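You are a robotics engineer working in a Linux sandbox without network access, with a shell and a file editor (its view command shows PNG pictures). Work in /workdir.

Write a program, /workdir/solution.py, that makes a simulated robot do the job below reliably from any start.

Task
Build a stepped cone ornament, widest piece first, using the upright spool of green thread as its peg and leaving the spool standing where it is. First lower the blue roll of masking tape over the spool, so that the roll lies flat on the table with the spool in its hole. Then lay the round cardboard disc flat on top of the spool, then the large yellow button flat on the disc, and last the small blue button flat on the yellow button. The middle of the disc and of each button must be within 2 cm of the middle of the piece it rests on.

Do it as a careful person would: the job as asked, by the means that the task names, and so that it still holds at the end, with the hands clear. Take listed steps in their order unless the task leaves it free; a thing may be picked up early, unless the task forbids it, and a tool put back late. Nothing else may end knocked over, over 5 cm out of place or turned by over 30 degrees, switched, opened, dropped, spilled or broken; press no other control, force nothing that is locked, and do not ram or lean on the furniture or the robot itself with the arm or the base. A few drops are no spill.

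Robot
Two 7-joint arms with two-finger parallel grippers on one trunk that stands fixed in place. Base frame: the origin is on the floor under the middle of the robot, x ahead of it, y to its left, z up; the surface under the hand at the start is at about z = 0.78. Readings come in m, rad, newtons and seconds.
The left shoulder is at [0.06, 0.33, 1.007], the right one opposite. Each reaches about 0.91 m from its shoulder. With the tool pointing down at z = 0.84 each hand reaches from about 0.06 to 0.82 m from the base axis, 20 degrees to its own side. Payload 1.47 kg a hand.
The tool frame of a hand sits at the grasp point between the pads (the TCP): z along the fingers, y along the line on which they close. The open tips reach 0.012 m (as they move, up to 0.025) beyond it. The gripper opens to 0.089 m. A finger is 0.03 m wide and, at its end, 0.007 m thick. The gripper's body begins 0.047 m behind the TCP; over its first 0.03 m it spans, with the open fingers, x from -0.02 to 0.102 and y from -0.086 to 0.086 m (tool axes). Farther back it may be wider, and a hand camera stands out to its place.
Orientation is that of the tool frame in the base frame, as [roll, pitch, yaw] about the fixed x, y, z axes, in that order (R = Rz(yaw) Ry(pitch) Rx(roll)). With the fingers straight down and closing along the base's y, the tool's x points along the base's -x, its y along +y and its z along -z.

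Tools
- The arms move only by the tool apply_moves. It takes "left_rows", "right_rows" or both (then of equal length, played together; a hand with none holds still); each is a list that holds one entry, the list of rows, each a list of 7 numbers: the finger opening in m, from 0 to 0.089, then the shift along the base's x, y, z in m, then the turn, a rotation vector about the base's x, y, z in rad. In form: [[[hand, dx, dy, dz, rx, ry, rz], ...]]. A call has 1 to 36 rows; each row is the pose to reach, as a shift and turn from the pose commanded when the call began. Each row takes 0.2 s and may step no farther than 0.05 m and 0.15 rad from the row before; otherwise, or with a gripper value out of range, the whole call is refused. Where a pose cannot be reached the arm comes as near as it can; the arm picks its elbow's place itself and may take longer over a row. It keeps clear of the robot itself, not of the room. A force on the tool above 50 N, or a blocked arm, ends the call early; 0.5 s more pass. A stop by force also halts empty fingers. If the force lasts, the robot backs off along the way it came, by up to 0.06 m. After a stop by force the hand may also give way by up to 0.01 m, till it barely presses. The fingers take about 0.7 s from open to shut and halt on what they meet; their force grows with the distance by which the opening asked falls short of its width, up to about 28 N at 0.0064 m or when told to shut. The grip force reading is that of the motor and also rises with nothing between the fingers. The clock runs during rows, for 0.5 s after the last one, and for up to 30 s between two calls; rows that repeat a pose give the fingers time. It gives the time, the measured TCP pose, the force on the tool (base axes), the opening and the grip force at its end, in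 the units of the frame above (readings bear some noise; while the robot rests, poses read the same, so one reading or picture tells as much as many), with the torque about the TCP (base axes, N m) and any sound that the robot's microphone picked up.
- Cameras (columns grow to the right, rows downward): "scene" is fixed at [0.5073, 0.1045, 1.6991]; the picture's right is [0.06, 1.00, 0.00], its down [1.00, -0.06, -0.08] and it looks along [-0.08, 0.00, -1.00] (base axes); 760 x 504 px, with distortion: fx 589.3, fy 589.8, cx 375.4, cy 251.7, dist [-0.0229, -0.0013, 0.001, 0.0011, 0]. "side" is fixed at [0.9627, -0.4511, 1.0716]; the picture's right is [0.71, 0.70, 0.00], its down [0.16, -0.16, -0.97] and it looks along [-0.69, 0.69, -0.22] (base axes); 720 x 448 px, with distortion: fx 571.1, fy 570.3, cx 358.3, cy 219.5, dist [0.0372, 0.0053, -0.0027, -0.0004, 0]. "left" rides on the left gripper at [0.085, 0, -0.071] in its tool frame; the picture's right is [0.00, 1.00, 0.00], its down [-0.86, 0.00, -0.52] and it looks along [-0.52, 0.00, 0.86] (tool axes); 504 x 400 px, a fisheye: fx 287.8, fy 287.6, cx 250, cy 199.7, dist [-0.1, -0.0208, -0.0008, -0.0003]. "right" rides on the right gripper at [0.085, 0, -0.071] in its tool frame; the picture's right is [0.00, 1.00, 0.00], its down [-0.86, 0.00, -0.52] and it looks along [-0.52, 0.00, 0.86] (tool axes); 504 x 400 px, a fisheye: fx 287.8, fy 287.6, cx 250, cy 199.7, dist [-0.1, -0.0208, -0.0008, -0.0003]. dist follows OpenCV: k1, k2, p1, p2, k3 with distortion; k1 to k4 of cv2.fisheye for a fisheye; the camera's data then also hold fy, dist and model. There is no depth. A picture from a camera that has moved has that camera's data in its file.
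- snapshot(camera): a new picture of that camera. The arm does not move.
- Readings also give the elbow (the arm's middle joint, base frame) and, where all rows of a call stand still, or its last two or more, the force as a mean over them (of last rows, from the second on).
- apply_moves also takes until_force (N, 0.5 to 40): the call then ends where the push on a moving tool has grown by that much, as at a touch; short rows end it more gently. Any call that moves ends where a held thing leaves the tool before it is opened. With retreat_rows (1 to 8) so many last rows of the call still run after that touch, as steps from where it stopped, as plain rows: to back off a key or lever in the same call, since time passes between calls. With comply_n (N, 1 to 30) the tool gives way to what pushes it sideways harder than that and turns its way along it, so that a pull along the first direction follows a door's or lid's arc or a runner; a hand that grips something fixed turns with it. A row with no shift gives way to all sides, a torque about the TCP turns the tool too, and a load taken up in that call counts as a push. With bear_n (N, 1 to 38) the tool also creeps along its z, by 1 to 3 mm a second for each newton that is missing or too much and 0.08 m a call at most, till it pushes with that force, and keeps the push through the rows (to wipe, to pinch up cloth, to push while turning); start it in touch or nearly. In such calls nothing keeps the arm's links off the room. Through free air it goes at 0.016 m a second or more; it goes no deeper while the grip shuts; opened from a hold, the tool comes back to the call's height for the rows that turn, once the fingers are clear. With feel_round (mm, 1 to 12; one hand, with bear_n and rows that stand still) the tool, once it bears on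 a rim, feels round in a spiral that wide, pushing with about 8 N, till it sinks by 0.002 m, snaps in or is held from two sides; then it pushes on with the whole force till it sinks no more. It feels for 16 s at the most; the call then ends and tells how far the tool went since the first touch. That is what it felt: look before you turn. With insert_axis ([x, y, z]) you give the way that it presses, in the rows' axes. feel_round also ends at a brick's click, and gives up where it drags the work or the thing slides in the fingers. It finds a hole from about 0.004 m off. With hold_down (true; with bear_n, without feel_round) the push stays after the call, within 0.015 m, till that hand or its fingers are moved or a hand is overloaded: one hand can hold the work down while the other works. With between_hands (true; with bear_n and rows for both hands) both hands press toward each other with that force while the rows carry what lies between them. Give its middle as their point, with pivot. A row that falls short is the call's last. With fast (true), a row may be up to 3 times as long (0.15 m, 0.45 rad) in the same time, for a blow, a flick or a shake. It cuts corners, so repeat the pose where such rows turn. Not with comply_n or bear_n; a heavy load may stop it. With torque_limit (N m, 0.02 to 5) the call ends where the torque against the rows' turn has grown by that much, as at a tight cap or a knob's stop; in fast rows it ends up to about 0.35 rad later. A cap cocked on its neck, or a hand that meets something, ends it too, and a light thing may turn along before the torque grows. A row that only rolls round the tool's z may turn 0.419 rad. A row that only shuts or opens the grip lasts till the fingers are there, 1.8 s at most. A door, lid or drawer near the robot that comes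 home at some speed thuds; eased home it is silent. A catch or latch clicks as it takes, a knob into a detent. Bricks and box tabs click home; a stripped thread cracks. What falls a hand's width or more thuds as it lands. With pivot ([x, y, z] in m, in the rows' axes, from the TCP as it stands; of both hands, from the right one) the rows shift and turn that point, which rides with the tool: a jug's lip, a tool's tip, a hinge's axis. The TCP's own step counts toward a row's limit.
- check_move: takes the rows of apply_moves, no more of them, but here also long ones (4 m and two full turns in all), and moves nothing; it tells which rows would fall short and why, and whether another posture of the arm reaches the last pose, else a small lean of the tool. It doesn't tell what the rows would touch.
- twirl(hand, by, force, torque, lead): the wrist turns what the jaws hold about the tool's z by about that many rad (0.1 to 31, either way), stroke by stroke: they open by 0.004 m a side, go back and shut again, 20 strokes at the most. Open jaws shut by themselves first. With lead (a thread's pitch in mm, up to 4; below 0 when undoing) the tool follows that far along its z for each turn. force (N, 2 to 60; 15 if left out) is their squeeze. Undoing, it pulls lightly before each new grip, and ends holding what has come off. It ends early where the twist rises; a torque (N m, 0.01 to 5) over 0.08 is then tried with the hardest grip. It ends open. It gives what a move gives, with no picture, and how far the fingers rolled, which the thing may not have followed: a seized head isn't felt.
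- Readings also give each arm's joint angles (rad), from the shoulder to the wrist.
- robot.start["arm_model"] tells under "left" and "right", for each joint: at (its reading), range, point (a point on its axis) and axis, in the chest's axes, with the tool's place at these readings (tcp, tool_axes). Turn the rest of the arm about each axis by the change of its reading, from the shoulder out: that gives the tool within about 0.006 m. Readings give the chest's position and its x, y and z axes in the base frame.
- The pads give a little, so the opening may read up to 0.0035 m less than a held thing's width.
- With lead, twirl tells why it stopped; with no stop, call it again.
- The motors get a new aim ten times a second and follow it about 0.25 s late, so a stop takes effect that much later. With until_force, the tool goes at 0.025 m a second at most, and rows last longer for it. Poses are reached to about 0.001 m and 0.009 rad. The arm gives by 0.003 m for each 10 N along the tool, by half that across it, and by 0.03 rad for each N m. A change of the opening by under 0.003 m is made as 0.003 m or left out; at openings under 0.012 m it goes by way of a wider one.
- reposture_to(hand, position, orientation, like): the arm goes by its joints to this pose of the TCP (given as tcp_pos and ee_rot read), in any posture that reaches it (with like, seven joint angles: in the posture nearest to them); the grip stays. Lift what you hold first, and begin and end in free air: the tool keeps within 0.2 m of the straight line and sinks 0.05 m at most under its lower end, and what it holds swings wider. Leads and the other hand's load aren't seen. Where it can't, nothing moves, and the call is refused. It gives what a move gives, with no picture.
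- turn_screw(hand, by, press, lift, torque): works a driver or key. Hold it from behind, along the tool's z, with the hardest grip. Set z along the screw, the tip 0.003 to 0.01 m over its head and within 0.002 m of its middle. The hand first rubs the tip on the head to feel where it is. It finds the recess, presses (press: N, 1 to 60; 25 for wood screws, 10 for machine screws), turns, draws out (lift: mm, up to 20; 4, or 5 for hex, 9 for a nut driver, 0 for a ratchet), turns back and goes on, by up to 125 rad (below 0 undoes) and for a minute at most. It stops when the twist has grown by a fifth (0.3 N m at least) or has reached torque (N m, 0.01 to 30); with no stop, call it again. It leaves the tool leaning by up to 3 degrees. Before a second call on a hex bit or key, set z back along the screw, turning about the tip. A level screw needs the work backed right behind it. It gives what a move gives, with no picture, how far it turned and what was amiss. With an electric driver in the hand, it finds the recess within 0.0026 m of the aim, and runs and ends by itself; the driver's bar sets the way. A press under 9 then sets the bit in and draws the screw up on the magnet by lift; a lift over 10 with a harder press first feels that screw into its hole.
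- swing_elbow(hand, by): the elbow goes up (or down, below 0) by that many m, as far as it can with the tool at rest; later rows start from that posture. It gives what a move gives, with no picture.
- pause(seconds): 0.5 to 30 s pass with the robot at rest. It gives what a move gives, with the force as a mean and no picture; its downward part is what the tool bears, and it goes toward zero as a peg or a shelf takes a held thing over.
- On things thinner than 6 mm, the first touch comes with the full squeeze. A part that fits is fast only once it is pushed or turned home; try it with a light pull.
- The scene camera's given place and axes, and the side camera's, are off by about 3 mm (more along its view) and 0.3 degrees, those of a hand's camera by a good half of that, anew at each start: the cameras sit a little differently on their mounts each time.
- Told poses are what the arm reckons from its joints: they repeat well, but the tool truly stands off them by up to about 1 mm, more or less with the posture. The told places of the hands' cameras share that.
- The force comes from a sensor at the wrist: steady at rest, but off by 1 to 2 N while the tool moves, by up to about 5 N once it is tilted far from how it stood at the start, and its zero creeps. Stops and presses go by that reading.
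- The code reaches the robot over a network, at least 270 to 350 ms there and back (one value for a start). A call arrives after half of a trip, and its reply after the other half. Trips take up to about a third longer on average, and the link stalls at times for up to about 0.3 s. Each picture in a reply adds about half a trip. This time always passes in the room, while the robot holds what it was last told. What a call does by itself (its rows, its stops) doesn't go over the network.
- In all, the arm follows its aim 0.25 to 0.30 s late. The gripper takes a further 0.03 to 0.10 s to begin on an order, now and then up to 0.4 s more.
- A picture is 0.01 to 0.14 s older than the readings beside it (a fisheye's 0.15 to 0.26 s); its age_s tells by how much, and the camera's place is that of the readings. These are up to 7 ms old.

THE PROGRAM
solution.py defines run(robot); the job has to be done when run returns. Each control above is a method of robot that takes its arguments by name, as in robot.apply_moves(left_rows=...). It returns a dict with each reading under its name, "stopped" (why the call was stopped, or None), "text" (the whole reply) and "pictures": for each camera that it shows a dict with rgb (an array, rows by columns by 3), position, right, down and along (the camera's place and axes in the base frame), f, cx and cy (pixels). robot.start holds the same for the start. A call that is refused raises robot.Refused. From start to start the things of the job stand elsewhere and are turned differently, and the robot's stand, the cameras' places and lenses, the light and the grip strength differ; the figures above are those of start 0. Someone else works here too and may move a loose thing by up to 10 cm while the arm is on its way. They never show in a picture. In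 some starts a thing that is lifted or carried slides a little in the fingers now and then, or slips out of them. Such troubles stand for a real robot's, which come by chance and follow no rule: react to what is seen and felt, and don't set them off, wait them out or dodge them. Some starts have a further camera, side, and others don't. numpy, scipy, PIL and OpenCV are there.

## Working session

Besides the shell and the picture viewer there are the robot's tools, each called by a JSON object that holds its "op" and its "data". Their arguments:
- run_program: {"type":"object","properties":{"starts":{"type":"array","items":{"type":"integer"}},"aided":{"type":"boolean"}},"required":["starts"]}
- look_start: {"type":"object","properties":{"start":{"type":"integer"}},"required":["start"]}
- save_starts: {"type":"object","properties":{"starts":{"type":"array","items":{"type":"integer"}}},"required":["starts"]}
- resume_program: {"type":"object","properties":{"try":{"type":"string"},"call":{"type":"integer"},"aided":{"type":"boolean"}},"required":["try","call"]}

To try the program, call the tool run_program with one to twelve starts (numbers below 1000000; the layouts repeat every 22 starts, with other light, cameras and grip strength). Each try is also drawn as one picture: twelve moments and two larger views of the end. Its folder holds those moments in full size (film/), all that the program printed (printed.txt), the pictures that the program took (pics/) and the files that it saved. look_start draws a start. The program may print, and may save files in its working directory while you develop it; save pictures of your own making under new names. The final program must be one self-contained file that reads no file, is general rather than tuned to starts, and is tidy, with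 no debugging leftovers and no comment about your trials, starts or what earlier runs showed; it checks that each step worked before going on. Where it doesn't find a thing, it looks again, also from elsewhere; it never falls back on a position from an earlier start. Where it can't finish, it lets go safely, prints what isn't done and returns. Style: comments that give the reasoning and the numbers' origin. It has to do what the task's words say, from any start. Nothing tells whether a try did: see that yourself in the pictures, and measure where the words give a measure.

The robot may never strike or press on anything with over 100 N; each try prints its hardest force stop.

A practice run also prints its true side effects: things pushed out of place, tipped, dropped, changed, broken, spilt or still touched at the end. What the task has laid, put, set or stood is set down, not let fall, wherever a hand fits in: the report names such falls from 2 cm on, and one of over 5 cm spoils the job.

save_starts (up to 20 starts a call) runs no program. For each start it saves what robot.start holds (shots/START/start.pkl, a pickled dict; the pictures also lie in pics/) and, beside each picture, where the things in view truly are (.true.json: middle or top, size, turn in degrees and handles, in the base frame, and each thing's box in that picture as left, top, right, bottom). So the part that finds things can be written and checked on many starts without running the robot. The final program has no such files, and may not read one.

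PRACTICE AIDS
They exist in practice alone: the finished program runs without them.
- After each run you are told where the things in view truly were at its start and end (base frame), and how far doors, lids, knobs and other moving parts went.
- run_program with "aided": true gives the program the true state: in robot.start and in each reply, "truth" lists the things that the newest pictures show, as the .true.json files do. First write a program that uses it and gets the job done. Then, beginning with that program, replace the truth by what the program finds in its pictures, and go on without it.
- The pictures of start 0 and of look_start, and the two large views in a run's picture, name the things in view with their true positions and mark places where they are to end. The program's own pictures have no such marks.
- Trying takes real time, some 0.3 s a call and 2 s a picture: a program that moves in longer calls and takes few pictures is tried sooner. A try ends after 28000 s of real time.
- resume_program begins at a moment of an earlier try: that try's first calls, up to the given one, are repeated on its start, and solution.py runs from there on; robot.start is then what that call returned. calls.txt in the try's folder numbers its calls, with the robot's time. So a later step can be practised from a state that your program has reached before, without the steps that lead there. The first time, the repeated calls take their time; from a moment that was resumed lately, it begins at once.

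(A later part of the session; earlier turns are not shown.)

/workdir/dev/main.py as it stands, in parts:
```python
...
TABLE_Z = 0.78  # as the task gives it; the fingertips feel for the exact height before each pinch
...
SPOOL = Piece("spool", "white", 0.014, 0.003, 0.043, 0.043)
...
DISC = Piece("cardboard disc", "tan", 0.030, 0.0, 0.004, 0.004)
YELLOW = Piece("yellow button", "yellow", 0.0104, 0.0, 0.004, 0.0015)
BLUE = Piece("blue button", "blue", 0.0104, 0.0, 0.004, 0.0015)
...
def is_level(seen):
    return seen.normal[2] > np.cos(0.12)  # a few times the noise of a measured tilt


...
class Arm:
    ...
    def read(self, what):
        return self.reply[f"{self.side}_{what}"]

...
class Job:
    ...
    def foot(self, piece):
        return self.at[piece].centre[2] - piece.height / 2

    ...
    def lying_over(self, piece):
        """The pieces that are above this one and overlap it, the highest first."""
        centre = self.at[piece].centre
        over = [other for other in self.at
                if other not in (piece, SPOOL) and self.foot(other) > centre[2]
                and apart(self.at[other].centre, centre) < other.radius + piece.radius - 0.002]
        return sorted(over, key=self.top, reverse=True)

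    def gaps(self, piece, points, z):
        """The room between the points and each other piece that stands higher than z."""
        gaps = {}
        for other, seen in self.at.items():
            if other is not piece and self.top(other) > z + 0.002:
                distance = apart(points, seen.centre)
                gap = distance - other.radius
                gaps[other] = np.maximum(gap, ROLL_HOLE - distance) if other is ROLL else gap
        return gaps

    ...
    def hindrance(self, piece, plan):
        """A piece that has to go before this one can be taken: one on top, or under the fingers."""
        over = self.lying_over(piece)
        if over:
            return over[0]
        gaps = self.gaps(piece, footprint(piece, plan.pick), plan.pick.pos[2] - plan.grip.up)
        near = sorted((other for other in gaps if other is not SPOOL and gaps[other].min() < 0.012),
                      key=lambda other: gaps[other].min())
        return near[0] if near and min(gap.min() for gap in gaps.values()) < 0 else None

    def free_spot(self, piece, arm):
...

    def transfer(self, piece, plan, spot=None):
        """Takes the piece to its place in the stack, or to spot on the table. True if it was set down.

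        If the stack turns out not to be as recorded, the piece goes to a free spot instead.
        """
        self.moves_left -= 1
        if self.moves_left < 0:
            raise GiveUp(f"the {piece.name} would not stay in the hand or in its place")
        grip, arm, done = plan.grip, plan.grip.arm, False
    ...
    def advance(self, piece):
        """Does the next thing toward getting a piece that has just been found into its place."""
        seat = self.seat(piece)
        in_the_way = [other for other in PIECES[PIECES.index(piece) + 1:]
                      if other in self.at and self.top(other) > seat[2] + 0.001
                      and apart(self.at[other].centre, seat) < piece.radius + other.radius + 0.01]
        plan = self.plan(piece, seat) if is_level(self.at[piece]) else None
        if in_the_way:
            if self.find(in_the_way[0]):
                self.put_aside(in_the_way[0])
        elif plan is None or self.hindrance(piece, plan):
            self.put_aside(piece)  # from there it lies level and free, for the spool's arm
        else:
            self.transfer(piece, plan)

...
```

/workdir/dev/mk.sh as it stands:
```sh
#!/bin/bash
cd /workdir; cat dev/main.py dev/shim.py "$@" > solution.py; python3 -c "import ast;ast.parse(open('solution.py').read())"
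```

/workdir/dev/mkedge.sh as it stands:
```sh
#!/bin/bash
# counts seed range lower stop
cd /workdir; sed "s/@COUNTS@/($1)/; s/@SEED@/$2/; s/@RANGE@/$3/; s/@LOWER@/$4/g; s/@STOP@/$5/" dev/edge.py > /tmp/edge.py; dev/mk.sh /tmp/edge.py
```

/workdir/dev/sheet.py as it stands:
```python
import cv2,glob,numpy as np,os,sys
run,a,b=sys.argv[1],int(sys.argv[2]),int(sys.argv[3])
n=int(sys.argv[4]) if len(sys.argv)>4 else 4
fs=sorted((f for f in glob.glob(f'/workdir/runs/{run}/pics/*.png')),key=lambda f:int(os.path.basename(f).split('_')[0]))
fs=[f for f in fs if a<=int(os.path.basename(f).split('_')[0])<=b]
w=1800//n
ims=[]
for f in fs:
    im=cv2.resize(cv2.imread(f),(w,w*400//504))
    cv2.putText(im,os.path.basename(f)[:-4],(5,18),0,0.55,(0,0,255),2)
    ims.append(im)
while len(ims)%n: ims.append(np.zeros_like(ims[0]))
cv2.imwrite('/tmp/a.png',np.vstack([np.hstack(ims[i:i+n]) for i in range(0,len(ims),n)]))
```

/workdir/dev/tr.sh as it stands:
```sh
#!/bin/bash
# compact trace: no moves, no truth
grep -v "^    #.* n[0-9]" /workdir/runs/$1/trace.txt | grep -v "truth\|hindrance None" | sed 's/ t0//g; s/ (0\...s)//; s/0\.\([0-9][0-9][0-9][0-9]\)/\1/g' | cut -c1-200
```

```bash
cd /workdir && python - <<'E'
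p='dev/main.py'; s=open(p).read()
s=s.replace('''    def gaps(self, piece, points, z):
''','''    def is_riding(self, piece):
        """True for a button up on the disc, which a pinch there would tip off the spool."""
        return piece in (YELLOW, BLUE) and DISC in self.at and self.foot(piece) > TABLE_Z + SPOOL.height

    def gaps(self, piece, points, z):
''',1)
s=s.replace('''        """A piece that has to go before this one can be taken: one on top, or under the fingers."""
        over = self.lying_over(piece)
        if over:
''','''        """A piece that has to go before this one can be taken: one on top, or under the fingers.

        Buttons on the stack come down on the disc, and are taken off it once it lies on the table.
        """
        if self.is_riding(piece):
            return DISC
        over = [other for other in self.lying_over(piece) if not self.is_riding(other)]
        if over:
''',1)
s=s.replace('''        plan = self.plan(piece, seat) if is_level(self.at[piece]) else None
        if in_the_way:
''','''        in_the_way += self.lying_over(piece)
        plan = self.plan(piece, seat) if is_level(self.at[piece]) else None
        if in_the_way:
''',1)
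open(p,'w').write(s)
E
diff dev/final_v1.py dev/main.py; dev/mkedge.sh "0,0,1,1" 2 "0.012, 0.034" 0.0 False
```

```text
567a568,571
>     def is_riding(self, piece):
>         """True for a button up on the disc, which a pinch there would tip off the spool."""
>         return piece in (YELLOW, BLUE) and DISC in self.at and self.foot(piece) > TABLE_Z + SPOOL.height
> 
770,771c774,780
<         """A piece that has to go before this one can be taken: one on top, or under the fingers."""
<         over = self.lying_over(piece)
---
>         """A piece that has to go before this one can be taken: one on top, or under the fingers.
> 
>         Buttons on the stack come down on the disc, and are taken off it once it lies on the table.
>         """
>         if self.is_riding(piece):
>             return DISC
>         over = [other for other in self.lying_over(piece) if not self.is_riding(other)]
924a934
>         in_the_way += self.lying_over(piece)
```

{"op": "run_program", "data": {"starts": [12,13,14,15,16,17,18,19], "aided": true}}

```text
start 12: the program ran to its end; ended at 488 s after 267 calls; force stops 0; side effects: none; picture: runs/031_start12/film.png
truly, at the start (base frame, m): masking tape middle [0.63, 0.148, 0.792], turned 94.0 degrees; marble table top [0.735, 0.0, 0.78], turned -90.0 degrees; cardboard disc middle [0.473, -0.089, 0.782], turned 62.0 degrees; thread spool middle [0.608, -0.052, 0.801], turned -90.0 degrees; button middle [0.498, 0.005, 0.782], turned -66.0 degrees; button middle [0.478, 0.041, 0.782], turned -76.0 degrees; wide blue brush middle [0.615, 0.37, 0.786], turned -88.0 degrees; button middle [0.645, -0.262, 0.782], turned -90.0 degrees; button middle [0.628, -0.335, 0.782], turned 51.0 degrees; thin red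 brush middle [0.65, 0.36, 0.783], turned -82.0 degrees; button middle [0.619, -0.372, 0.782], turned 98.0 degrees; red paint pot middle [0.73, 0.27, 0.802], turned -90.0 degrees; crayon middle [0.615, -0.47, 0.784], turned -90.0 degrees
truly, at the end (base frame, m): masking tape middle [0.607, -0.051, 0.792], turned 79.0 degrees; marble table top [0.735, 0.0, 0.78], turned -90.0 degrees; cardboard disc middle [0.608, -0.052, 0.825], turned 6.0 degrees; thread spool middle [0.608, -0.052, 0.801], turned -90.0 degrees; button middle [0.607, -0.05, 0.829], turned -103.0 degrees; button middle [0.607, -0.049, 0.832], turned -92.0 degrees; crayon middle [0.615, -0.47, 0.784], turned -90.0 degrees; eraser middle [0.62, -0.57, 0.786], turned -90.0 degrees; wide blue brush middle [0.615, 0.37, 0.786], turned -88.0 degrees; button middle [0.619, -0.372, 0.782], turned 98.0 degrees; button middle [0.628, -0.335, 0.782], turned 51.0 degrees
truly, parts that move: loaded hot glue stick slides from 0 (shut) to 46 (open) mm: 0 at the start, 0 to 0 on the way, 0 at the end; glue gun trigger turns from 0 (shut) to 24 (open) degrees: -0 at the start, -0 to -0 on the way, -0 at the end
The yellow button slipped out of the fingers.
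The blue button slipped out of the fingers.
The ornament is built.

start 13: the program ran to its end; ended at 783 s after 468 calls; force stops 0; side effects: none; picture: runs/031_start13/film.png
truly, at the start (base frame, m): masking tape middle [0.518, 0.195, 0.792], turned 132.0 degrees; marble table top [0.785, 0.05, 0.78], turned -90.0 degrees; cardboard disc middle [0.562, -0.014, 0.782], turned -22.0 degrees; thread spool middle [0.699, 0.077, 0.801], turned -90.0 degrees; button middle [0.533, -0.081, 0.782], turned 25.0 degrees; button middle [0.45, 0.052, 0.782], turned -107.0 degrees; wide blue brush middle [0.665, 0.42, 0.786], turned -88.0 degrees; button middle [0.695, -0.212, 0.782], turned -90.0 degrees; button middle [0.678, -0.285, 0.782], turned 51.0 degrees; thin red brush middle [0.7, 0.41, 0.783], turned -82.0 degrees; button middle [0.669, -0.322, 0.782], turned 98.0 degrees; red paint pot middle [0.78, 0.32, 0.802], turned -90.0 degrees; crayon middle [0.665, -0.42, 0.784], turned -90.0 degrees; drip tile middle [0.77, -0.295, 0.783], turned -82.0 degrees
truly, at the end (base frame, m): masking tape middle [0.7, 0.079, 0.792], turned 113.0 degrees; marble table top [0.785, 0.05, 0.78], turned -90.0 degrees; cardboard disc middle [0.7, 0.076, 0.825], turned -13.0 degrees; button middle [0.701, 0.076, 0.829], turned 55.0 degrees; button middle [0.7, 0.074, 0.832], turned -100.0 degrees
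truly, parts that move: glue gun trigger turns from 0 (shut) to 24 (open) degrees: -0 at the start, -0 to -0 on the way, -0 at the end; loaded hot glue stick slides from 0 (shut) to 46 (open) mm: 0 at the start, 0 to 0 on the way, 0 at the end
The cardboard disc slipped out of the fingers.
The yellow button slipped out of the fingers.
The yellow button slipped out of the fingers.
The blue button slipped out of the fingers.
The cardboard disc slipped out of the fingers.
The blue button slipped out of the fingers.
The ornament is built.

start 14: the program ran to its end; ended at 596 s after 353 calls; force stops 0; side effects: none; picture: runs/031_start14/film.png
truly, at the start (base frame, m): masking tape middle [0.51, 0.111, 0.792], turned -175.0 degrees; marble table top [0.735, 0.05, 0.78], turned -90.0 degrees; cardboard disc middle [0.387, 0.008, 0.782], turned -173.0 degrees; thread spool middle [0.692, 0.089, 0.801], turned -90.0 degrees; button middle [0.557, -0.026, 0.782], turned -4.0 degrees; button middle [0.571, 0.247, 0.782], turned 171.0 degrees; wide blue brush middle [0.615, 0.42, 0.786], turned -88.0 degrees; thin red brush middle [0.65, 0.41, 0.783], turned -82.0 degrees; button middle [0.645, -0.212, 0.782], turned -90.0 degrees; red paint pot middle [0.73, 0.32, 0.802], turned -90.0 degrees; button middle [0.628, -0.285, 0.782], turned 51.0 degrees
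truly, at the end (base frame, m): masking tape middle [0.693, 0.089, 0.792], turned -171.0 degrees; marble table top [0.735, 0.05, 0.78], turned -90.0 degrees; cardboard disc middle [0.695, 0.087, 0.825], turned -169.0 degrees; thread spool middle [0.692, 0.089, 0.801], turned -90.0 degrees; button middle [0.696, 0.089, 0.829], turned 107.0 degrees; button middle [0.697, 0.089, 0.832], turned -148.0 degrees; eraser middle [0.62, -0.52, 0.786], turned -90.0 degrees; crayon middle [0.615, -0.42, 0.784], turned -90.0 degrees; wide blue brush middle [0.615, 0.42, 0.786], turned -88.0 degrees; button middle [0.619, -0.322, 0.782], turned 98.0 degrees; thin red brush middle [0.65, 0.41, 0.783], turned -82.0 degrees
truly, parts that move: loaded hot glue stick slides from 0 (shut) to 46 (open) mm: 0 at the start, 0 to 0 on the way, 0 at the end; glue gun trigger turns from 0 (shut) to 24 (open) degrees: -0 at the start, -0 to -0 on the way, -0 at the end
The roll of tape slipped out of the fingers.
The yellow button slipped out of the fingers.
The blue button slipped out of the fingers.
The cardboard disc slipped out of the fingers.
The cardboard disc slipped out of the fingers.
The cardboard disc slipped out of the fingers.
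The cardboard disc slipped out of the fingers.
The ornament is built.

start 15: the program ran to its end; ended at 539 s after 315 calls; force stops 0; side effects: none; picture: runs/031_start15/film.png
truly, at the start (base frame, m): masking tape middle [0.549, 0.311, 0.792], turned 50.0 degrees; marble table top [0.785, 0.0, 0.78], turned -90.0 degrees; cardboard disc middle [0.552, -0.116, 0.782], turned 17.0 degrees; thread spool middle [0.718, 0.082, 0.801], turned -90.0 degrees; button middle [0.582, -0.211, 0.782], turned -158.0 degrees; button middle [0.51, 0.004, 0.782], turned 82.0 degrees; wide blue brush middle [0.665, 0.37, 0.786], turned -88.0 degrees; thin red brush middle [0.7, 0.36, 0.783], turned -82.0 degrees; red paint pot middle [0.78, 0.27, 0.802], turned -90.0 degrees
truly, at the end (base frame, m): masking tape middle [0.717, 0.082, 0.792], turned 19.0 degrees; marble table top [0.785, 0.0, 0.78], turned -90.0 degrees; cardboard disc middle [0.719, 0.084, 0.825], turned 24.0 degrees; thread spool middle [0.718, 0.082, 0.801], turned -90.0 degrees; button middle [0.72, 0.085, 0.829], turned -98.0 degrees; button middle [0.721, 0.087, 0.832], turned 134.0 degrees
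truly, parts that move: loaded hot glue stick slides from 0 (shut) to 46 (open) mm: 0 at the start, 0 to 0 on the way, 0 at the end
The yellow button slipped out of the fingers.
The yellow button slipped out of the fingers.
The yellow button slipped out of the fingers.
The blue button slipped out of the fingers.
The blue button slipped out of the fingers.
The cardboard disc slipped out of the fingers.
The ornament is built.

start 16: the program ran to its end; ended at 497 s after 286 calls; force stops 0; side effects: none; picture: runs/031_start16/film.png
truly, at the start (base frame, m): masking tape middle [0.491, 0.269, 0.792], turned 158.0 degrees; marble table top [0.785, 0.0, 0.78], turned -90.0 degrees; cardboard disc middle [0.493, -0.112, 0.782], turned 155.0 degrees; thread spool middle [0.746, 0.086, 0.801], turned -90.0 degrees; button middle [0.576, -0.07, 0.782], turned -170.0 degrees; button middle [0.477, 0.023, 0.782], turned 138.0 degrees; wide blue brush middle [0.665, 0.37, 0.786], turned -88.0 degrees; thin red brush middle [0.7, 0.36, 0.783], turned -82.0 degrees; red paint pot middle [0.78, 0.27, 0.802], turned -90.0 degrees; red paint cap middle [0.815, 0.325, 0.785], turned -90.0 degrees; brush water glass middle [0.8, 0.45, 0.826], turned -90.0 degrees; sponge middle [0.71, 0.57, 0.796]
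truly, at the end (base frame, m): masking tape middle [0.746, 0.087, 0.792], turned -169.0 degrees; marble table top [0.785, 0.0, 0.78], turned -90.0 degrees; cardboard disc middle [0.747, 0.087, 0.825], turned -164.0 degrees; thread spool middle [0.746, 0.086, 0.801], turned -90.0 degrees; button middle [0.748, 0.089, 0.829], turned -172.0 degrees; button middle [0.748, 0.09, 0.832], turned 111.0 degrees
The yellow button slipped out of the fingers.
The blue button slipped out of the fingers.
The ornament is built.

start 17: the program ran to its end; ended at 177 s after 89 calls; force stops 0; side effects: none; picture: runs/031_start17/film.png
truly, at the start (base frame, m): masking tape middle [0.64, 0.105, 0.792], turned -174.0 degrees; marble table top [0.735, 0.0, 0.78], turned -90.0 degrees; cardboard disc middle [0.436, -0.122, 0.782], turned -166.0 degrees; thread spool middle [0.55, 0.026, 0.801], turned -90.0 degrees; button middle [0.56, -0.139, 0.782], turned -41.0 degrees; button middle [0.346, 0.07, 0.782], turned -23.0 degrees; button middle [0.645, -0.262, 0.782], turned -90.0 degrees; wide blue brush middle [0.615, 0.37, 0.786], turned -88.0 degrees; button middle [0.628, -0.335, 0.782], turned 51.0 degrees; thin red brush middle [0.65, 0.36, 0.783], turned -82.0 degrees; button middle [0.619, -0.372, 0.782], turned 98.0 degrees; red paint pot middle [0.73, 0.27, 0.802], turned -90.0 degrees; drip tile middle [0.72, -0.345, 0.783], turned -82.0 degrees; crayon middle [0.615, -0.47, 0.784], turned -90.0 degrees; red paint cap middle [0.765, 0.325, 0.785], turned -90.0 degrees
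truly, at the end (base frame, m): masking tape middle [0.55, 0.025, 0.792], turned 176.0 degrees; marble table top [0.735, 0.0, 0.78], turned -90.0 degrees; cardboard disc middle [0.561, 0.009, 0.808], turned -142.0 degrees; thread spool middle [0.549, 0.027, 0.801], turned -89.0 degrees; button middle [0.572, -0.015, 0.807], turned -24.0 degrees; button middle [0.346, 0.07, 0.782], turned -23.0 degrees; crayon middle [0.615, -0.47, 0.784], turned -90.0 degrees; eraser middle [0.62, -0.57, 0.786], turned -90.0 degrees; wide blue brush middle [0.615, 0.37, 0.786], turned -88.0 degrees; button middle [0.619, -0.372, 0.782], turned 98.0 degrees; button middle [0.628, -0.335, 0.782], turned 51.0 degrees; sponge middle [0.66, 0.57, 0.796]
truly, parts that move: loaded hot glue stick slides from 0 (shut) to 46 (open) mm: 0 at the start, 0 to 0 on the way, 0 at the end
The yellow button slipped out of the fingers.
Stopped, as the cardboard disc can't be found. Not in place: cardboard disc, yellow button, blue button

start 18: the program ran to its end; ended at 507 s after 288 calls; force stops 0; side effects: none; picture: runs/031_start18/film.png
truly, at the start (base frame, m): masking tape middle [0.517, 0.211, 0.792], turned -180.0 degrees; marble table top [0.785, -0.1, 0.78], turned -90.0 degrees; cardboard disc middle [0.574, -0.122, 0.782], turned 58.0 degrees; thread spool middle [0.457, -0.149, 0.801], turned -90.0 degrees; button middle [0.599, -0.193, 0.782], turned -78.0 degrees; button middle [0.576, -0.021, 0.782], turned 13.0 degrees; button middle [0.695, -0.362, 0.782], turned -90.0 degrees; wide blue brush middle [0.665, 0.27, 0.786], turned -88.0 degrees; button middle [0.678, -0.435, 0.782], turned 51.0 degrees; button middle [0.669, -0.472, 0.782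], turned 98.0 degrees; thin red brush middle [0.7, 0.26, 0.783], turned -82.0 degrees; red paint pot middle [0.78, 0.17, 0.802], turned -90.0 degrees; drip tile middle [0.77, -0.445, 0.783], turned -82.0 degrees; crayon middle [0.665, -0.57, 0.784], turned -90.0 degrees
truly, at the end (base frame, m): masking tape middle [0.456, -0.151, 0.792], turned 145.0 degrees; marble table top [0.785, -0.1, 0.78], turned -90.0 degrees; cardboard disc middle [0.459, -0.148, 0.825], turned 15.0 degrees; thread spool middle [0.457, -0.149, 0.801], turned -90.0 degrees; button middle [0.457, -0.148, 0.829], turned -113.0 degrees; button middle [0.457, -0.147, 0.832], turned -54.0 degrees
truly, parts that move: loaded hot glue stick slides from 0 (shut) to 46 (open) mm: 0 at the start, 0 to 0 on the way, 0 at the end
The yellow button slipped out of the fingers.
The blue button slipped out of the fingers.
The ornament is built.

start 19: the program ran to its end; ended at 385 s after 201 calls; force stops 0; side effects: none; picture: runs/031_start19/film.png
truly, at the start (base frame, m): masking tape middle [0.286, 0.119, 0.792], turned 1.0 degrees; marble table top [0.585, -0.1, 0.78], turned -90.0 degrees; cardboard disc middle [0.355, -0.131, 0.782], turned 20.0 degrees; thread spool middle [0.652, -0.054, 0.801], turned -90.0 degrees; button middle [0.326, -0.074, 0.782], turned 82.0 degrees; button middle [0.443, -0.021, 0.782], turned -84.0 degrees; wide blue brush middle [0.465, 0.27, 0.786], turned -88.0 degrees; thin red brush middle [0.5, 0.26, 0.783], turned -82.0 degrees; red paint pot middle [0.58, 0.17, 0.802], turned -90.0 degrees; button middle [0.495, -0.362, 0.782], turned -90.0 degrees; red paint cap middle [0.615, 0.225, 0.785], turned -90.0 degrees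; button middle [0.478, -0.435, 0.782], turned 51.0 degrees; brush water glass middle [0.6, 0.35, 0.826], turned -90.0 degrees; button middle [0.469, -0.472, 0.782], turned 98.0 degrees
truly, at the end (base frame, m): masking tape middle [0.653, -0.053, 0.792], turned -35.0 degrees; marble table top [0.585, -0.1, 0.78], turned -90.0 degrees; cardboard disc middle [0.654, -0.055, 0.825], turned -20.0 degrees; thread spool middle [0.652, -0.054, 0.801], turned -90.0 degrees; button middle [0.676, -0.035, 0.791], turned 151.0 degrees; button middle [0.443, -0.021, 0.782], turned -84.0 degrees; button middle [0.469, -0.472, 0.782], turned 98.0 degrees; crayon middle [0.465, -0.57, 0.784], turned -90.0 degrees; button middle [0.478, -0.435, 0.782], turned 51.0 degrees; sponge middle [0.51, 0.47, 0.796]; loaded hot glue stick middle [0.57, -0.617, 0.884], slid to 0.0 (shut 0.0, open 0.046); button middle [0.495, -0.362, 0.782], turned -90.0 degrees; hot glue gun middle [0.57, -0.57, 0.832], turned 90.0 degrees; sanding block middle [0.51, 0.61, 0.795], turned -90.0 degrees; eraser middle [0.47, -0.67, 0.786], turned -90.0 degrees; glue gun trigger middle [0.57, -0.564, 0.815], turned to -0.0 degrees (shut 0.0, open 24.0)
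truly, parts that move: loaded hot glue stick slides from 0 (shut) to 46 (open) mm: 0 at the start, 0 to 0 on the way, 0 at the end; glue gun trigger turns from 0 (shut) to 24 (open) degrees: -0 at the start, -0 to -0 on the way, -0 at the end
The yellow button slipped out of the fingers.
Stopped, as the yellow button can't be found. Not in place: yellow button, blue button
```

```bash
cd /workdir && for s in 12 13 14 15 16 17 18 19; do echo "== $s: $(grep -h '\*\*\*\|  transfer' runs/031_start$s/trace.txt | sed 's/ (.*//; s/  transfer //; s/ of tape//; s/cardboard //; s/ button//; s/True/+/; s/False/-/; s/  */ /g' | tr '\n' ';')"; done; echo; dev/tr.sh 031_start17 | sed -n '/DROP/,$p' | head -20; echo; dev/tr.sh 031_start19 | sed -n '/DROP/,$p' | grep -v picture | cut -c1-230
```

```text
== 12: roll + ;disc + ; *** DROP-yell@28 az 81;yellow - ;disc + aside;disc + ;yellow + ; *** DROP-blue@19 az 206;blue - ;disc + aside;blue + aside;yellow + aside;disc + ;yellow + ;blue + ;
== 13: roll + ;disc - ;disc + ; *** DROP-yell@31 az 121;yellow - ;disc + aside;roll + aside;yellow - aside;yellow + aside;roll + ;disc + ;yellow + ; *** DROP-blue@26 az 97;blue - ;disc - aside;yellow + aside;disc + aside;roll + aside;blue - aside;blue + aside;roll + ;disc + ;yellow + ;blue + ;
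== 14: roll - ;roll + ;disc + ;yellow - ; *** DROP-yell@14 az 312;yellow - ;disc + aside;yellow + aside;disc + ;yellow + ; *** DROP-blue@13 az 261;blue - ;disc - aside;yellow + aside;disc + aside;blue + aside;disc - ;disc - ;disc - ;disc + ;yellow + ;blue + ;
== 15: roll + ;disc + ;yellow - ; *** DROP-yell@16 az 233;yellow - ;disc + aside;yellow + aside;disc + ;yellow - ;yellow + ; *** DROP-blue@22 az 282;blue - ;disc + aside;blue - aside;blue + aside;yellow + aside;disc - ;yellow + ;blue + ;
== 16: roll + ;disc + ; *** DROP-yell@19 az 272;yellow - ;disc + aside;yellow + aside;disc + ;yellow - ;yellow + ; *** DROP-blue@20 az 210;blue - ;disc + aside;blue + aside;yellow + aside;disc + ;yellow + ;blue + ;
== 17: roll + ;disc + ; *** DROP-yell@32 az 296;yellow - ;
== 18: roll + ;disc + ;yellow - ; *** DROP-yell@13 az 214;yellow - ;disc + aside;yellow + aside;disc + ;yellow + ; *** DROP-blue@23 az 256;blue - ;disc + aside;blue + aside;yellow + aside;disc + ;yellow + ;blue + ;
== 19: roll + ;disc + ; *** DROP-yell@26 az 89;yellow - ;disc + aside;roll + aside;roll + ;disc + ;

  *** DROP-yell@32 az 296
  transfer yellow button False 
    #65 picture left
  recheck cardboard disc False q0.97 [5503 0268 8250]
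  note spoo q0.93 [5506 0260 8015]; roll q0.93 [5499 0264 7925]; card q0.00 [5503 0268 8250]; yell q1.00 [5714 -0145 8070]; blue q0.00 [3501 0735 7820]
  examine yellow button True q1.00 [5714 -0145 8070] cal [4, 2]
    #67 picture left
  recheck cardboard disc False q0.00 [5503 0268 8250]
  note spoo q0.93 [5506 0260 8015]; roll q0.90 [5501 0259 7925]; card q0.00 [5503 0268 8250]; yell q1.00 [5716 -0149 8070]; blue q0.00 [3501 0735 7820]
    #69 picture left
  recheck cardboard disc False q0.00 [5503 0268 8250]
  note spoo q0.93 [5506 0260 8015]; roll q0.89 [5502 0261 7925]; card q0.00 [5503 0268 8250]; yell q0.97 [5717 -0145 8070]; blue q0.00 [3501 0735 7820]
    #71 picture left
  recheck cardboard disc False q0.00 [5503 0268 8250]
  note spoo q0.93 [5506 0260 8015]; roll q0.93 [5503 0256 7925]; card q0.00 [5503 0268 8250]; yell q1.00 [5715 -0150 8070]; blue q0.00 [3501 0735 7820]
  examine cardboard disc False q0.00 [5503 0268 8250] cal [7, 2]
    #73 picture scene
    #74 picture side
    #76 picture left
    #78 picture left

  *** DROP-yell@26 az 89
  transfer yellow button False 
  note spoo q0.94 [6522 -0559 8015]; roll q0.88 [6527 -0549 7925]; card q0.87 [6538 -0533 8250]; yell q0.00 [6541 -0301 7820]; blue q0.00 [4540 -0193 7820]
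  note spoo q0.94 [6522 -0559 8015]; roll q0.86 [6525 -0551 7925]; card q0.88 [6539 -0536 8250]; yell q0.00 [6541 -0301 7820]; blue q0.00 [4540 -0193 7820]
  note spoo q0.94 [6522 -0559 8015]; roll q0.84 [6530 -0551 7925]; card q0.90 [6542 -0533 8250]; yell q0.00 [6541 -0301 7820]; blue q0.00 [4540 -0193 7820]
  examine yellow button False q0.00 [6541 -0301 7820] cal [1, 8]
  note spoo q0.94 [6522 -0559 8015]; roll q0.86 [6526 -0549 7925]; card q0.87 [6536 -0532 8250]; yell q0.00 [6541 -0301 7820]; blue q0.00 [4540 -0193 7820]
  note spoo q0.94 [6522 -0559 8015]; roll q0.88 [6524 -0548 7925]; card q0.92 [6538 -0532 8250]; yell q0.00 [6541 -0301 7820]; blue q0.00 [4540 -0193 7820]
  note spoo q0.94 [6522 -0559 8015]; roll q0.86 [6528 -0548 7925]; card q0.82 [6538 -0530 8250]; yell q0.00 [6541 -0301 7820]; blue q0.00 [4540 -0193 7820]
  examine yellow button False q0.00 [6541 -0301 7820] cal [1, 11]
  note spoo q0.94 [6522 -0559 8015]; roll q0.86 [6528 -0548 7925]; card q0.82 [6538 -0530 8250]; yell q0.00 [6541 -0301 7820]; blue q0.00 [4540 -0193 7820]
  note spoo q0.94 [6522 -0559 8015]; roll q0.86 [6528 -0548 7925]; card q0.82 [6538 -0530 8250]; yell q0.00 [6541 -0301 7820]; blue q0.00 [4540 -0193 7820]
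  note spoo q0.94 [6522 -0559 8015]; roll q0.86 [6528 -0548 7925]; card q0.82 [6538 -0530 8250]; yell q0.00 [6541 -0301 7820]; blue q0.00 [4540 -0193 7820]
  examine yellow button False q0.00 [6541 -0301 7820] cal [5, 11]
  note spoo q0.94 [6522 -0559 8015]; roll q0.89 [6528 -0548 7925]; card q0.88 [6540 -0533 8250]; blue q0.00 [4540 -0193 7820]
  examine roll of tape True q0.89 [6528 -0548 7925] cal [5, 13]
  free_spot [5700 -1900 7800]
  plan roll of tape cost 3.67 right lean 0.00 shift 0.000 left -0465 turns 0.07 0.09
  hindrance cardboard disc
  note spoo q0.94 [6522 -0559 8015]; roll q0.88 [6528 -0550 7925]; card q0.88 [6539 -0534 8250]; blue q0.00 [4540 -0193 7820]
  examine cardboard disc True q0.88 [6539 -0534 8250] cal [5, 14]
  free_spot [5900 0600 7800]
  plan cardboard disc cost 0.00 right lean 0.00 shift 0.000 left 0.0 turns 0.00 0.00
  recheck cardboard disc True q0.93 [6536 -0536 8250]
  pick cardboard disc True
  lower cardboard disc True rest 0008
  transfer cardboard disc True aside
  note spoo q0.94 [6522 -0559 8015]; roll q0.88 [6528 -0550 7925]; card q1.00 [5908 0606 7820]; blue q0.00 [4540 -0193 7820]
  examine cardboard disc True q1.00 [5908 0606 7820] cal [5, 15]
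  note spoo q1.00 [6527 -0543 8015]; roll q0.93 [6528 -0547 7925]; card q1.00 [5908 0606 7820]; blue q0.00 [4540 -0193 7820]
  examine roll of tape True q0.93 [6528 -0547 7925] cal [5, 16]
  free_spot [6300 -2100 7800]
  plan roll of tape cost 1.01 right lean 0.00 shift 0.000 left -0465 turns 0.07 0.08
  recheck roll of tape True q0.82 [6520 -0542 7925]
  pick roll of tape True
  lower roll of tape True rest 0005
  transfer roll of tape True aside
  note spoo q1.00 [6527 -0543 8015]; roll q0.94 [6306 -2107 7925]; card q1.00 [5908 0606 7820]; blue q0.00 [4540 -0193 7820]
  examine roll of tape True q0.94 [6306 -2107 7925] cal [5, 17]
  note spoo q0.91 [6530 -0541 8015]; roll q0.94 [6306 -2107 7925]; card q1.00 [5908 0606 7820]; blue q0.00 [4540 -0193 7820]
  note spoo q0.84 [6523 -0534 8015]; roll q0.94 [6306 -2107 7925]; card q1.00 [5908 0606 7820]; blue q0.00 [4540 -0193 7820]
  note spoo q0.91 [6531 -0555 8015]; roll q0.94 [6306 -2107 7925]; card q1.00 [5908 0606 7820]; blue q0.00 [4540 -0193 7820]
  examine yellow button False none cal [5, 20]
  note spoo q0.91 [6531 -0555 8015]; roll q0.96 [6303 -2107 7925]; card q1.00 [5908 0606 7820]; blue q0.00 [4540 -0193 7820]
  examine roll of tape True q0.96 [6303 -2107 7925] cal [5, 21]
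  plan roll of tape cost 1.05 right lean 0.00 shift 0.000 left 0465 turns -0.08 -0.07
  recheck roll of tape True q0.80 [6303 -2113 7925]
  pick roll of tape True
  recheck spool True q0.48 [6531 -0544 8015]
  lower roll of tape True rest 0002
  transfer roll of tape True 
  note spoo q0.98 [6523 -0541 8015]; roll q0.94 [6528 -0532 7925]; card q1.00 [5908 0606 7820]; blue q0.00 [4540 -0193 7820]
  examine roll of tape True q0.94 [6528 -0532 7925] cal [5, 22]
  note spoo q0.98 [6523 -0541 8015]; roll q0.94 [6528 -0532 7925]; card q1.00 [5911 0604 7820]; blue q0.00 [4540 -0193 7820]
  examine cardboard disc True q1.00 [5911 0604 7820] cal [5, 23]
  plan cardboard disc cost 0.00 right lean 0.00 shift 0.000 left 0.0 turns 0.00 0.00
  recheck cardboard disc True q0.88 [5896 0596 7820]
  pick cardboard disc True
  recheck spool True q0.94 [6528 -0552 8015]
  lower cardboard disc True rest 0007
  transfer cardboard disc True 
  note spoo q0.94 [6528 -0552 8015]; roll q0.86 [6529 -0537 7925]; card q0.92 [6540 -0554 8250]; blue q0.00 [4540 -0193 7820]
  examine cardboard disc True q0.92 [6540 -0554 8250] cal [5, 24]
  note spoo q0.94 [6528 -0552 8015]; roll q0.87 [6528 -0535 7925]; card q0.88 [6534 -0553 8250]; blue q0.00 [4540 -0193 7820]
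  note spoo q0.94 [6528 -0552 8015]; roll q0.84 [6523 -0537 7925]; card q0.92 [6536 -0555 8250]; blue q0.00 [4540 -0193 7820]
  note spoo q0.94 [6528 -0552 8015]; roll q0.86 [6531 -0537 7925]; card q0.87 [6539 -0551 8250]; blue q0.00 [4540 -0193 7820]
  examine yellow button False none cal [5, 27]
  note spoo q0.94 [6528 -0552 8015]; roll q0.86 [6531 -0537 7925]; card q0.87 [6539 -0551 8250]; blue q0.00 [4540 -0193 7820]
  note spoo q0.94 [6528 -0552 8015]; roll q0.86 [6531 -0537 7925]; card q0.87 [6539 -0551 8250]; blue q0.00 [4540 -0193 7820]
  note spoo q0.94 [6528 -0552 8015]; roll q0.86 [6531 -0537 7925]; card q0.87 [6539 -0551 8250]; blue q0.00 [4540 -0193 7820]
  examine yellow button False none cal [9, 27]
```

```bash
cd /workdir && sed -n '/DROP/,$p' runs/031_start19/trace.txt | grep -A1 "picture" | grep -v "^--" | paste - - | sed 's/  */ /g; s/maskin/R/; s/cardbo/D/; s/thread/S/' | cut -c1-220 | sed -n '1p;14,30p'; ls runs/031_start19/pics | grep png | tr '\n' ' '
```

```text
 #63 picture right	 truth R [0.6530 -0.0540 0.7920] t0; D [0.6540 -0.0530 0.8250] t0; S [0.6520 -0.0540 0.8010] t0; button [0.6760 -0.0350 0.7910] t90; button [0.4430 -0.0210 0.7820] t0
 #90 picture right	 truth R [0.6530 -0.0540 0.7920] t0; D [0.6540 -0.0530 0.8250] t0; S [0.6520 -0.0540 0.8010] t0; button [0.6760 -0.0350 0.7910] t90; button [0.4430 -0.0210 0.7820] t0
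 #92 picture right	 truth R [0.6530 -0.0540 0.7920] t0; D [0.6540 -0.0530 0.8250] t0; S [0.6520 -0.0540 0.8010] t0; button [0.6760 -0.0350 0.7910] t90; button [0.4430 -0.0210 0.7820] t0
 #94 picture right	 truth R [0.6530 -0.0540 0.7920] t0; D [0.6540 -0.0530 0.8250] t0; S [0.6520 -0.0540 0.8010] t0; button [0.6760 -0.0350 0.7910] t90; button [0.4430 -0.0210 0.7820] t0
 #96 picture right	 truth R [0.6530 -0.0540 0.7920] t0; D [0.6540 -0.0530 0.8250] t0; S [0.6520 -0.0540 0.8010] t0; button [0.6760 -0.0350 0.7910] t90; button [0.4430 -0.0210 0.7820] t0
 #99 picture right	 truth R [0.6530 -0.0540 0.7920] t0; D [0.6540 -0.0530 0.8250] t0; S [0.6520 -0.0540 0.8010] t0; button [0.6760 -0.0350 0.7910] t90; button [0.4430 -0.0210 0.7820] t0
 #112 picture right	 truth R [0.6530 -0.0540 0.7920] t0; D [0.5910 0.0610 0.7820] t0; S [0.6520 -0.0540 0.8010] t0; button [0.6760 -0.0350 0.7910] t90; button [0.4430 -0.0210 0.7820] t0
 #114 picture right	 truth R [0.6530 -0.0540 0.7920] t0; D [0.5910 0.0610 0.7820] t0; S [0.6520 -0.0540 0.8010] t0; button [0.6760 -0.0350 0.7910] t90; button [0.4430 -0.0210 0.7820] t0
 #117 picture right	 truth R [0.6530 -0.0540 0.7920] t0; D [0.5910 0.0610 0.7820] t0; S [0.6520 -0.0540 0.8010] t0; button [0.6760 -0.0350 0.7910] t90; button [0.4430 -0.0210 0.7820] t0
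 #128 picture right	 truth R [0.6300 -0.2100 0.7920] t0; D [0.5910 0.0610 0.7820] t0; S [0.6520 -0.0540 0.8010] t0; button [0.6760 -0.0350 0.7910] t90; button [0.4430 -0.0210 0.7820] t0
 #130 picture right	 truth R [0.6300 -0.2100 0.7920] t0; D [0.5910 0.0610 0.7820] t0; S [0.6520 -0.0540 0.8010] t0; button [0.6760 -0.0350 0.7910] t90; button [0.4430 -0.0210 0.7820] t0
 #132 picture right	 truth R [0.6300 -0.2100 0.7920] t0; D [0.5910 0.0610 0.7820] t0; S [0.6520 -0.0540 0.8010] t0; button [0.6760 -0.0350 0.7910] t90; button [0.4430 -0.0210 0.7820] t0
 #134 picture right	 truth R [0.6300 -0.2100 0.7920] t0; D [0.5910 0.0610 0.7820] t0; S [0.6520 -0.0540 0.8010] t0; button [0.6760 -0.0350 0.7910] t90; button [0.4430 -0.0210 0.7820] t0
 #136 picture right	 truth R [0.6300 -0.2100 0.7920] t0; D [0.5910 0.0610 0.7820] t0; S [0.6520 -0.0540 0.8010] t0; button [0.6760 -0.0350 0.7910] t90; button [0.4430 -0.0210 0.7820] t0
 #139 picture right	 truth R [0.6300 -0.2100 0.7920] t0; D [0.5910 0.0610 0.7820] t0; S [0.6520 -0.0540 0.8010] t0; button [0.6760 -0.0350 0.7910] t90; button [0.4430 -0.0210 0.7820] t0
 #144 picture right	 truth R [0.6440 -0.1500 0.8570] t0; D [0.5910 0.0610 0.7820] t0; S [0.6520 -0.0540 0.8010] t0; button [0.6760 -0.0350 0.7910] t90; button [0.4430 -0.0210 0.7820] t0
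 #152 picture right	 truth R [0.6530 -0.0530 0.7920] t0; D [0.5910 0.0610 0.7820] t0; S [0.6520 -0.0540 0.8010] t0; button [0.6760 -0.0350 0.7910] t90; button [0.4430 -0.0210 0.7820] t0
 #154 picture right	 truth R [0.6530 -0.0530 0.7920] t0; D [0.5910 0.0610 0.7820] t0; S [0.6520 -0.0540 0.8010] t0; button [0.6760 -0.0350 0.7910] t90; button [0.4430 -0.0210 0.7820] t0
000_left.png 000_right.png 000_scene.png 000_side.png 007_scene.png 010_right.png 012_right.png 016_right.png 023_right.png 033_right.png 036_right.png 040_right.png 049_right.png 058_right.png 060_right.png 064_right.png 073_right.png 081_right.png 084_right.png 086_right.png 089_scene.png 090_side.png 092_right.png 095_right.png 097_right.png 101_left.png 104_left.png 106_left.png 109_left.png 112_right.png 115_right.png 117_right.png 120_right.png 122_right.png 125_right.png 140_right.png 142_right.png 146_right.png 159_right.png 161_right.png 163_right.png 165_right.png 168_right.png 171_right.png 177_right.png 186_right.png 188_right.png 191_right.png 199_right.png 206_right.png 209_scene.png 210_side.png 212_right.png 214_right.png 216_right.png 220_left.png 222_left.png 224_left.png 226_left.png 230_right.png 232_right.png 234_right.png 
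```

```bash
cd /workdir && python dev/sheet.py 031_start19 135 185 4
```

```text
(no output)
```

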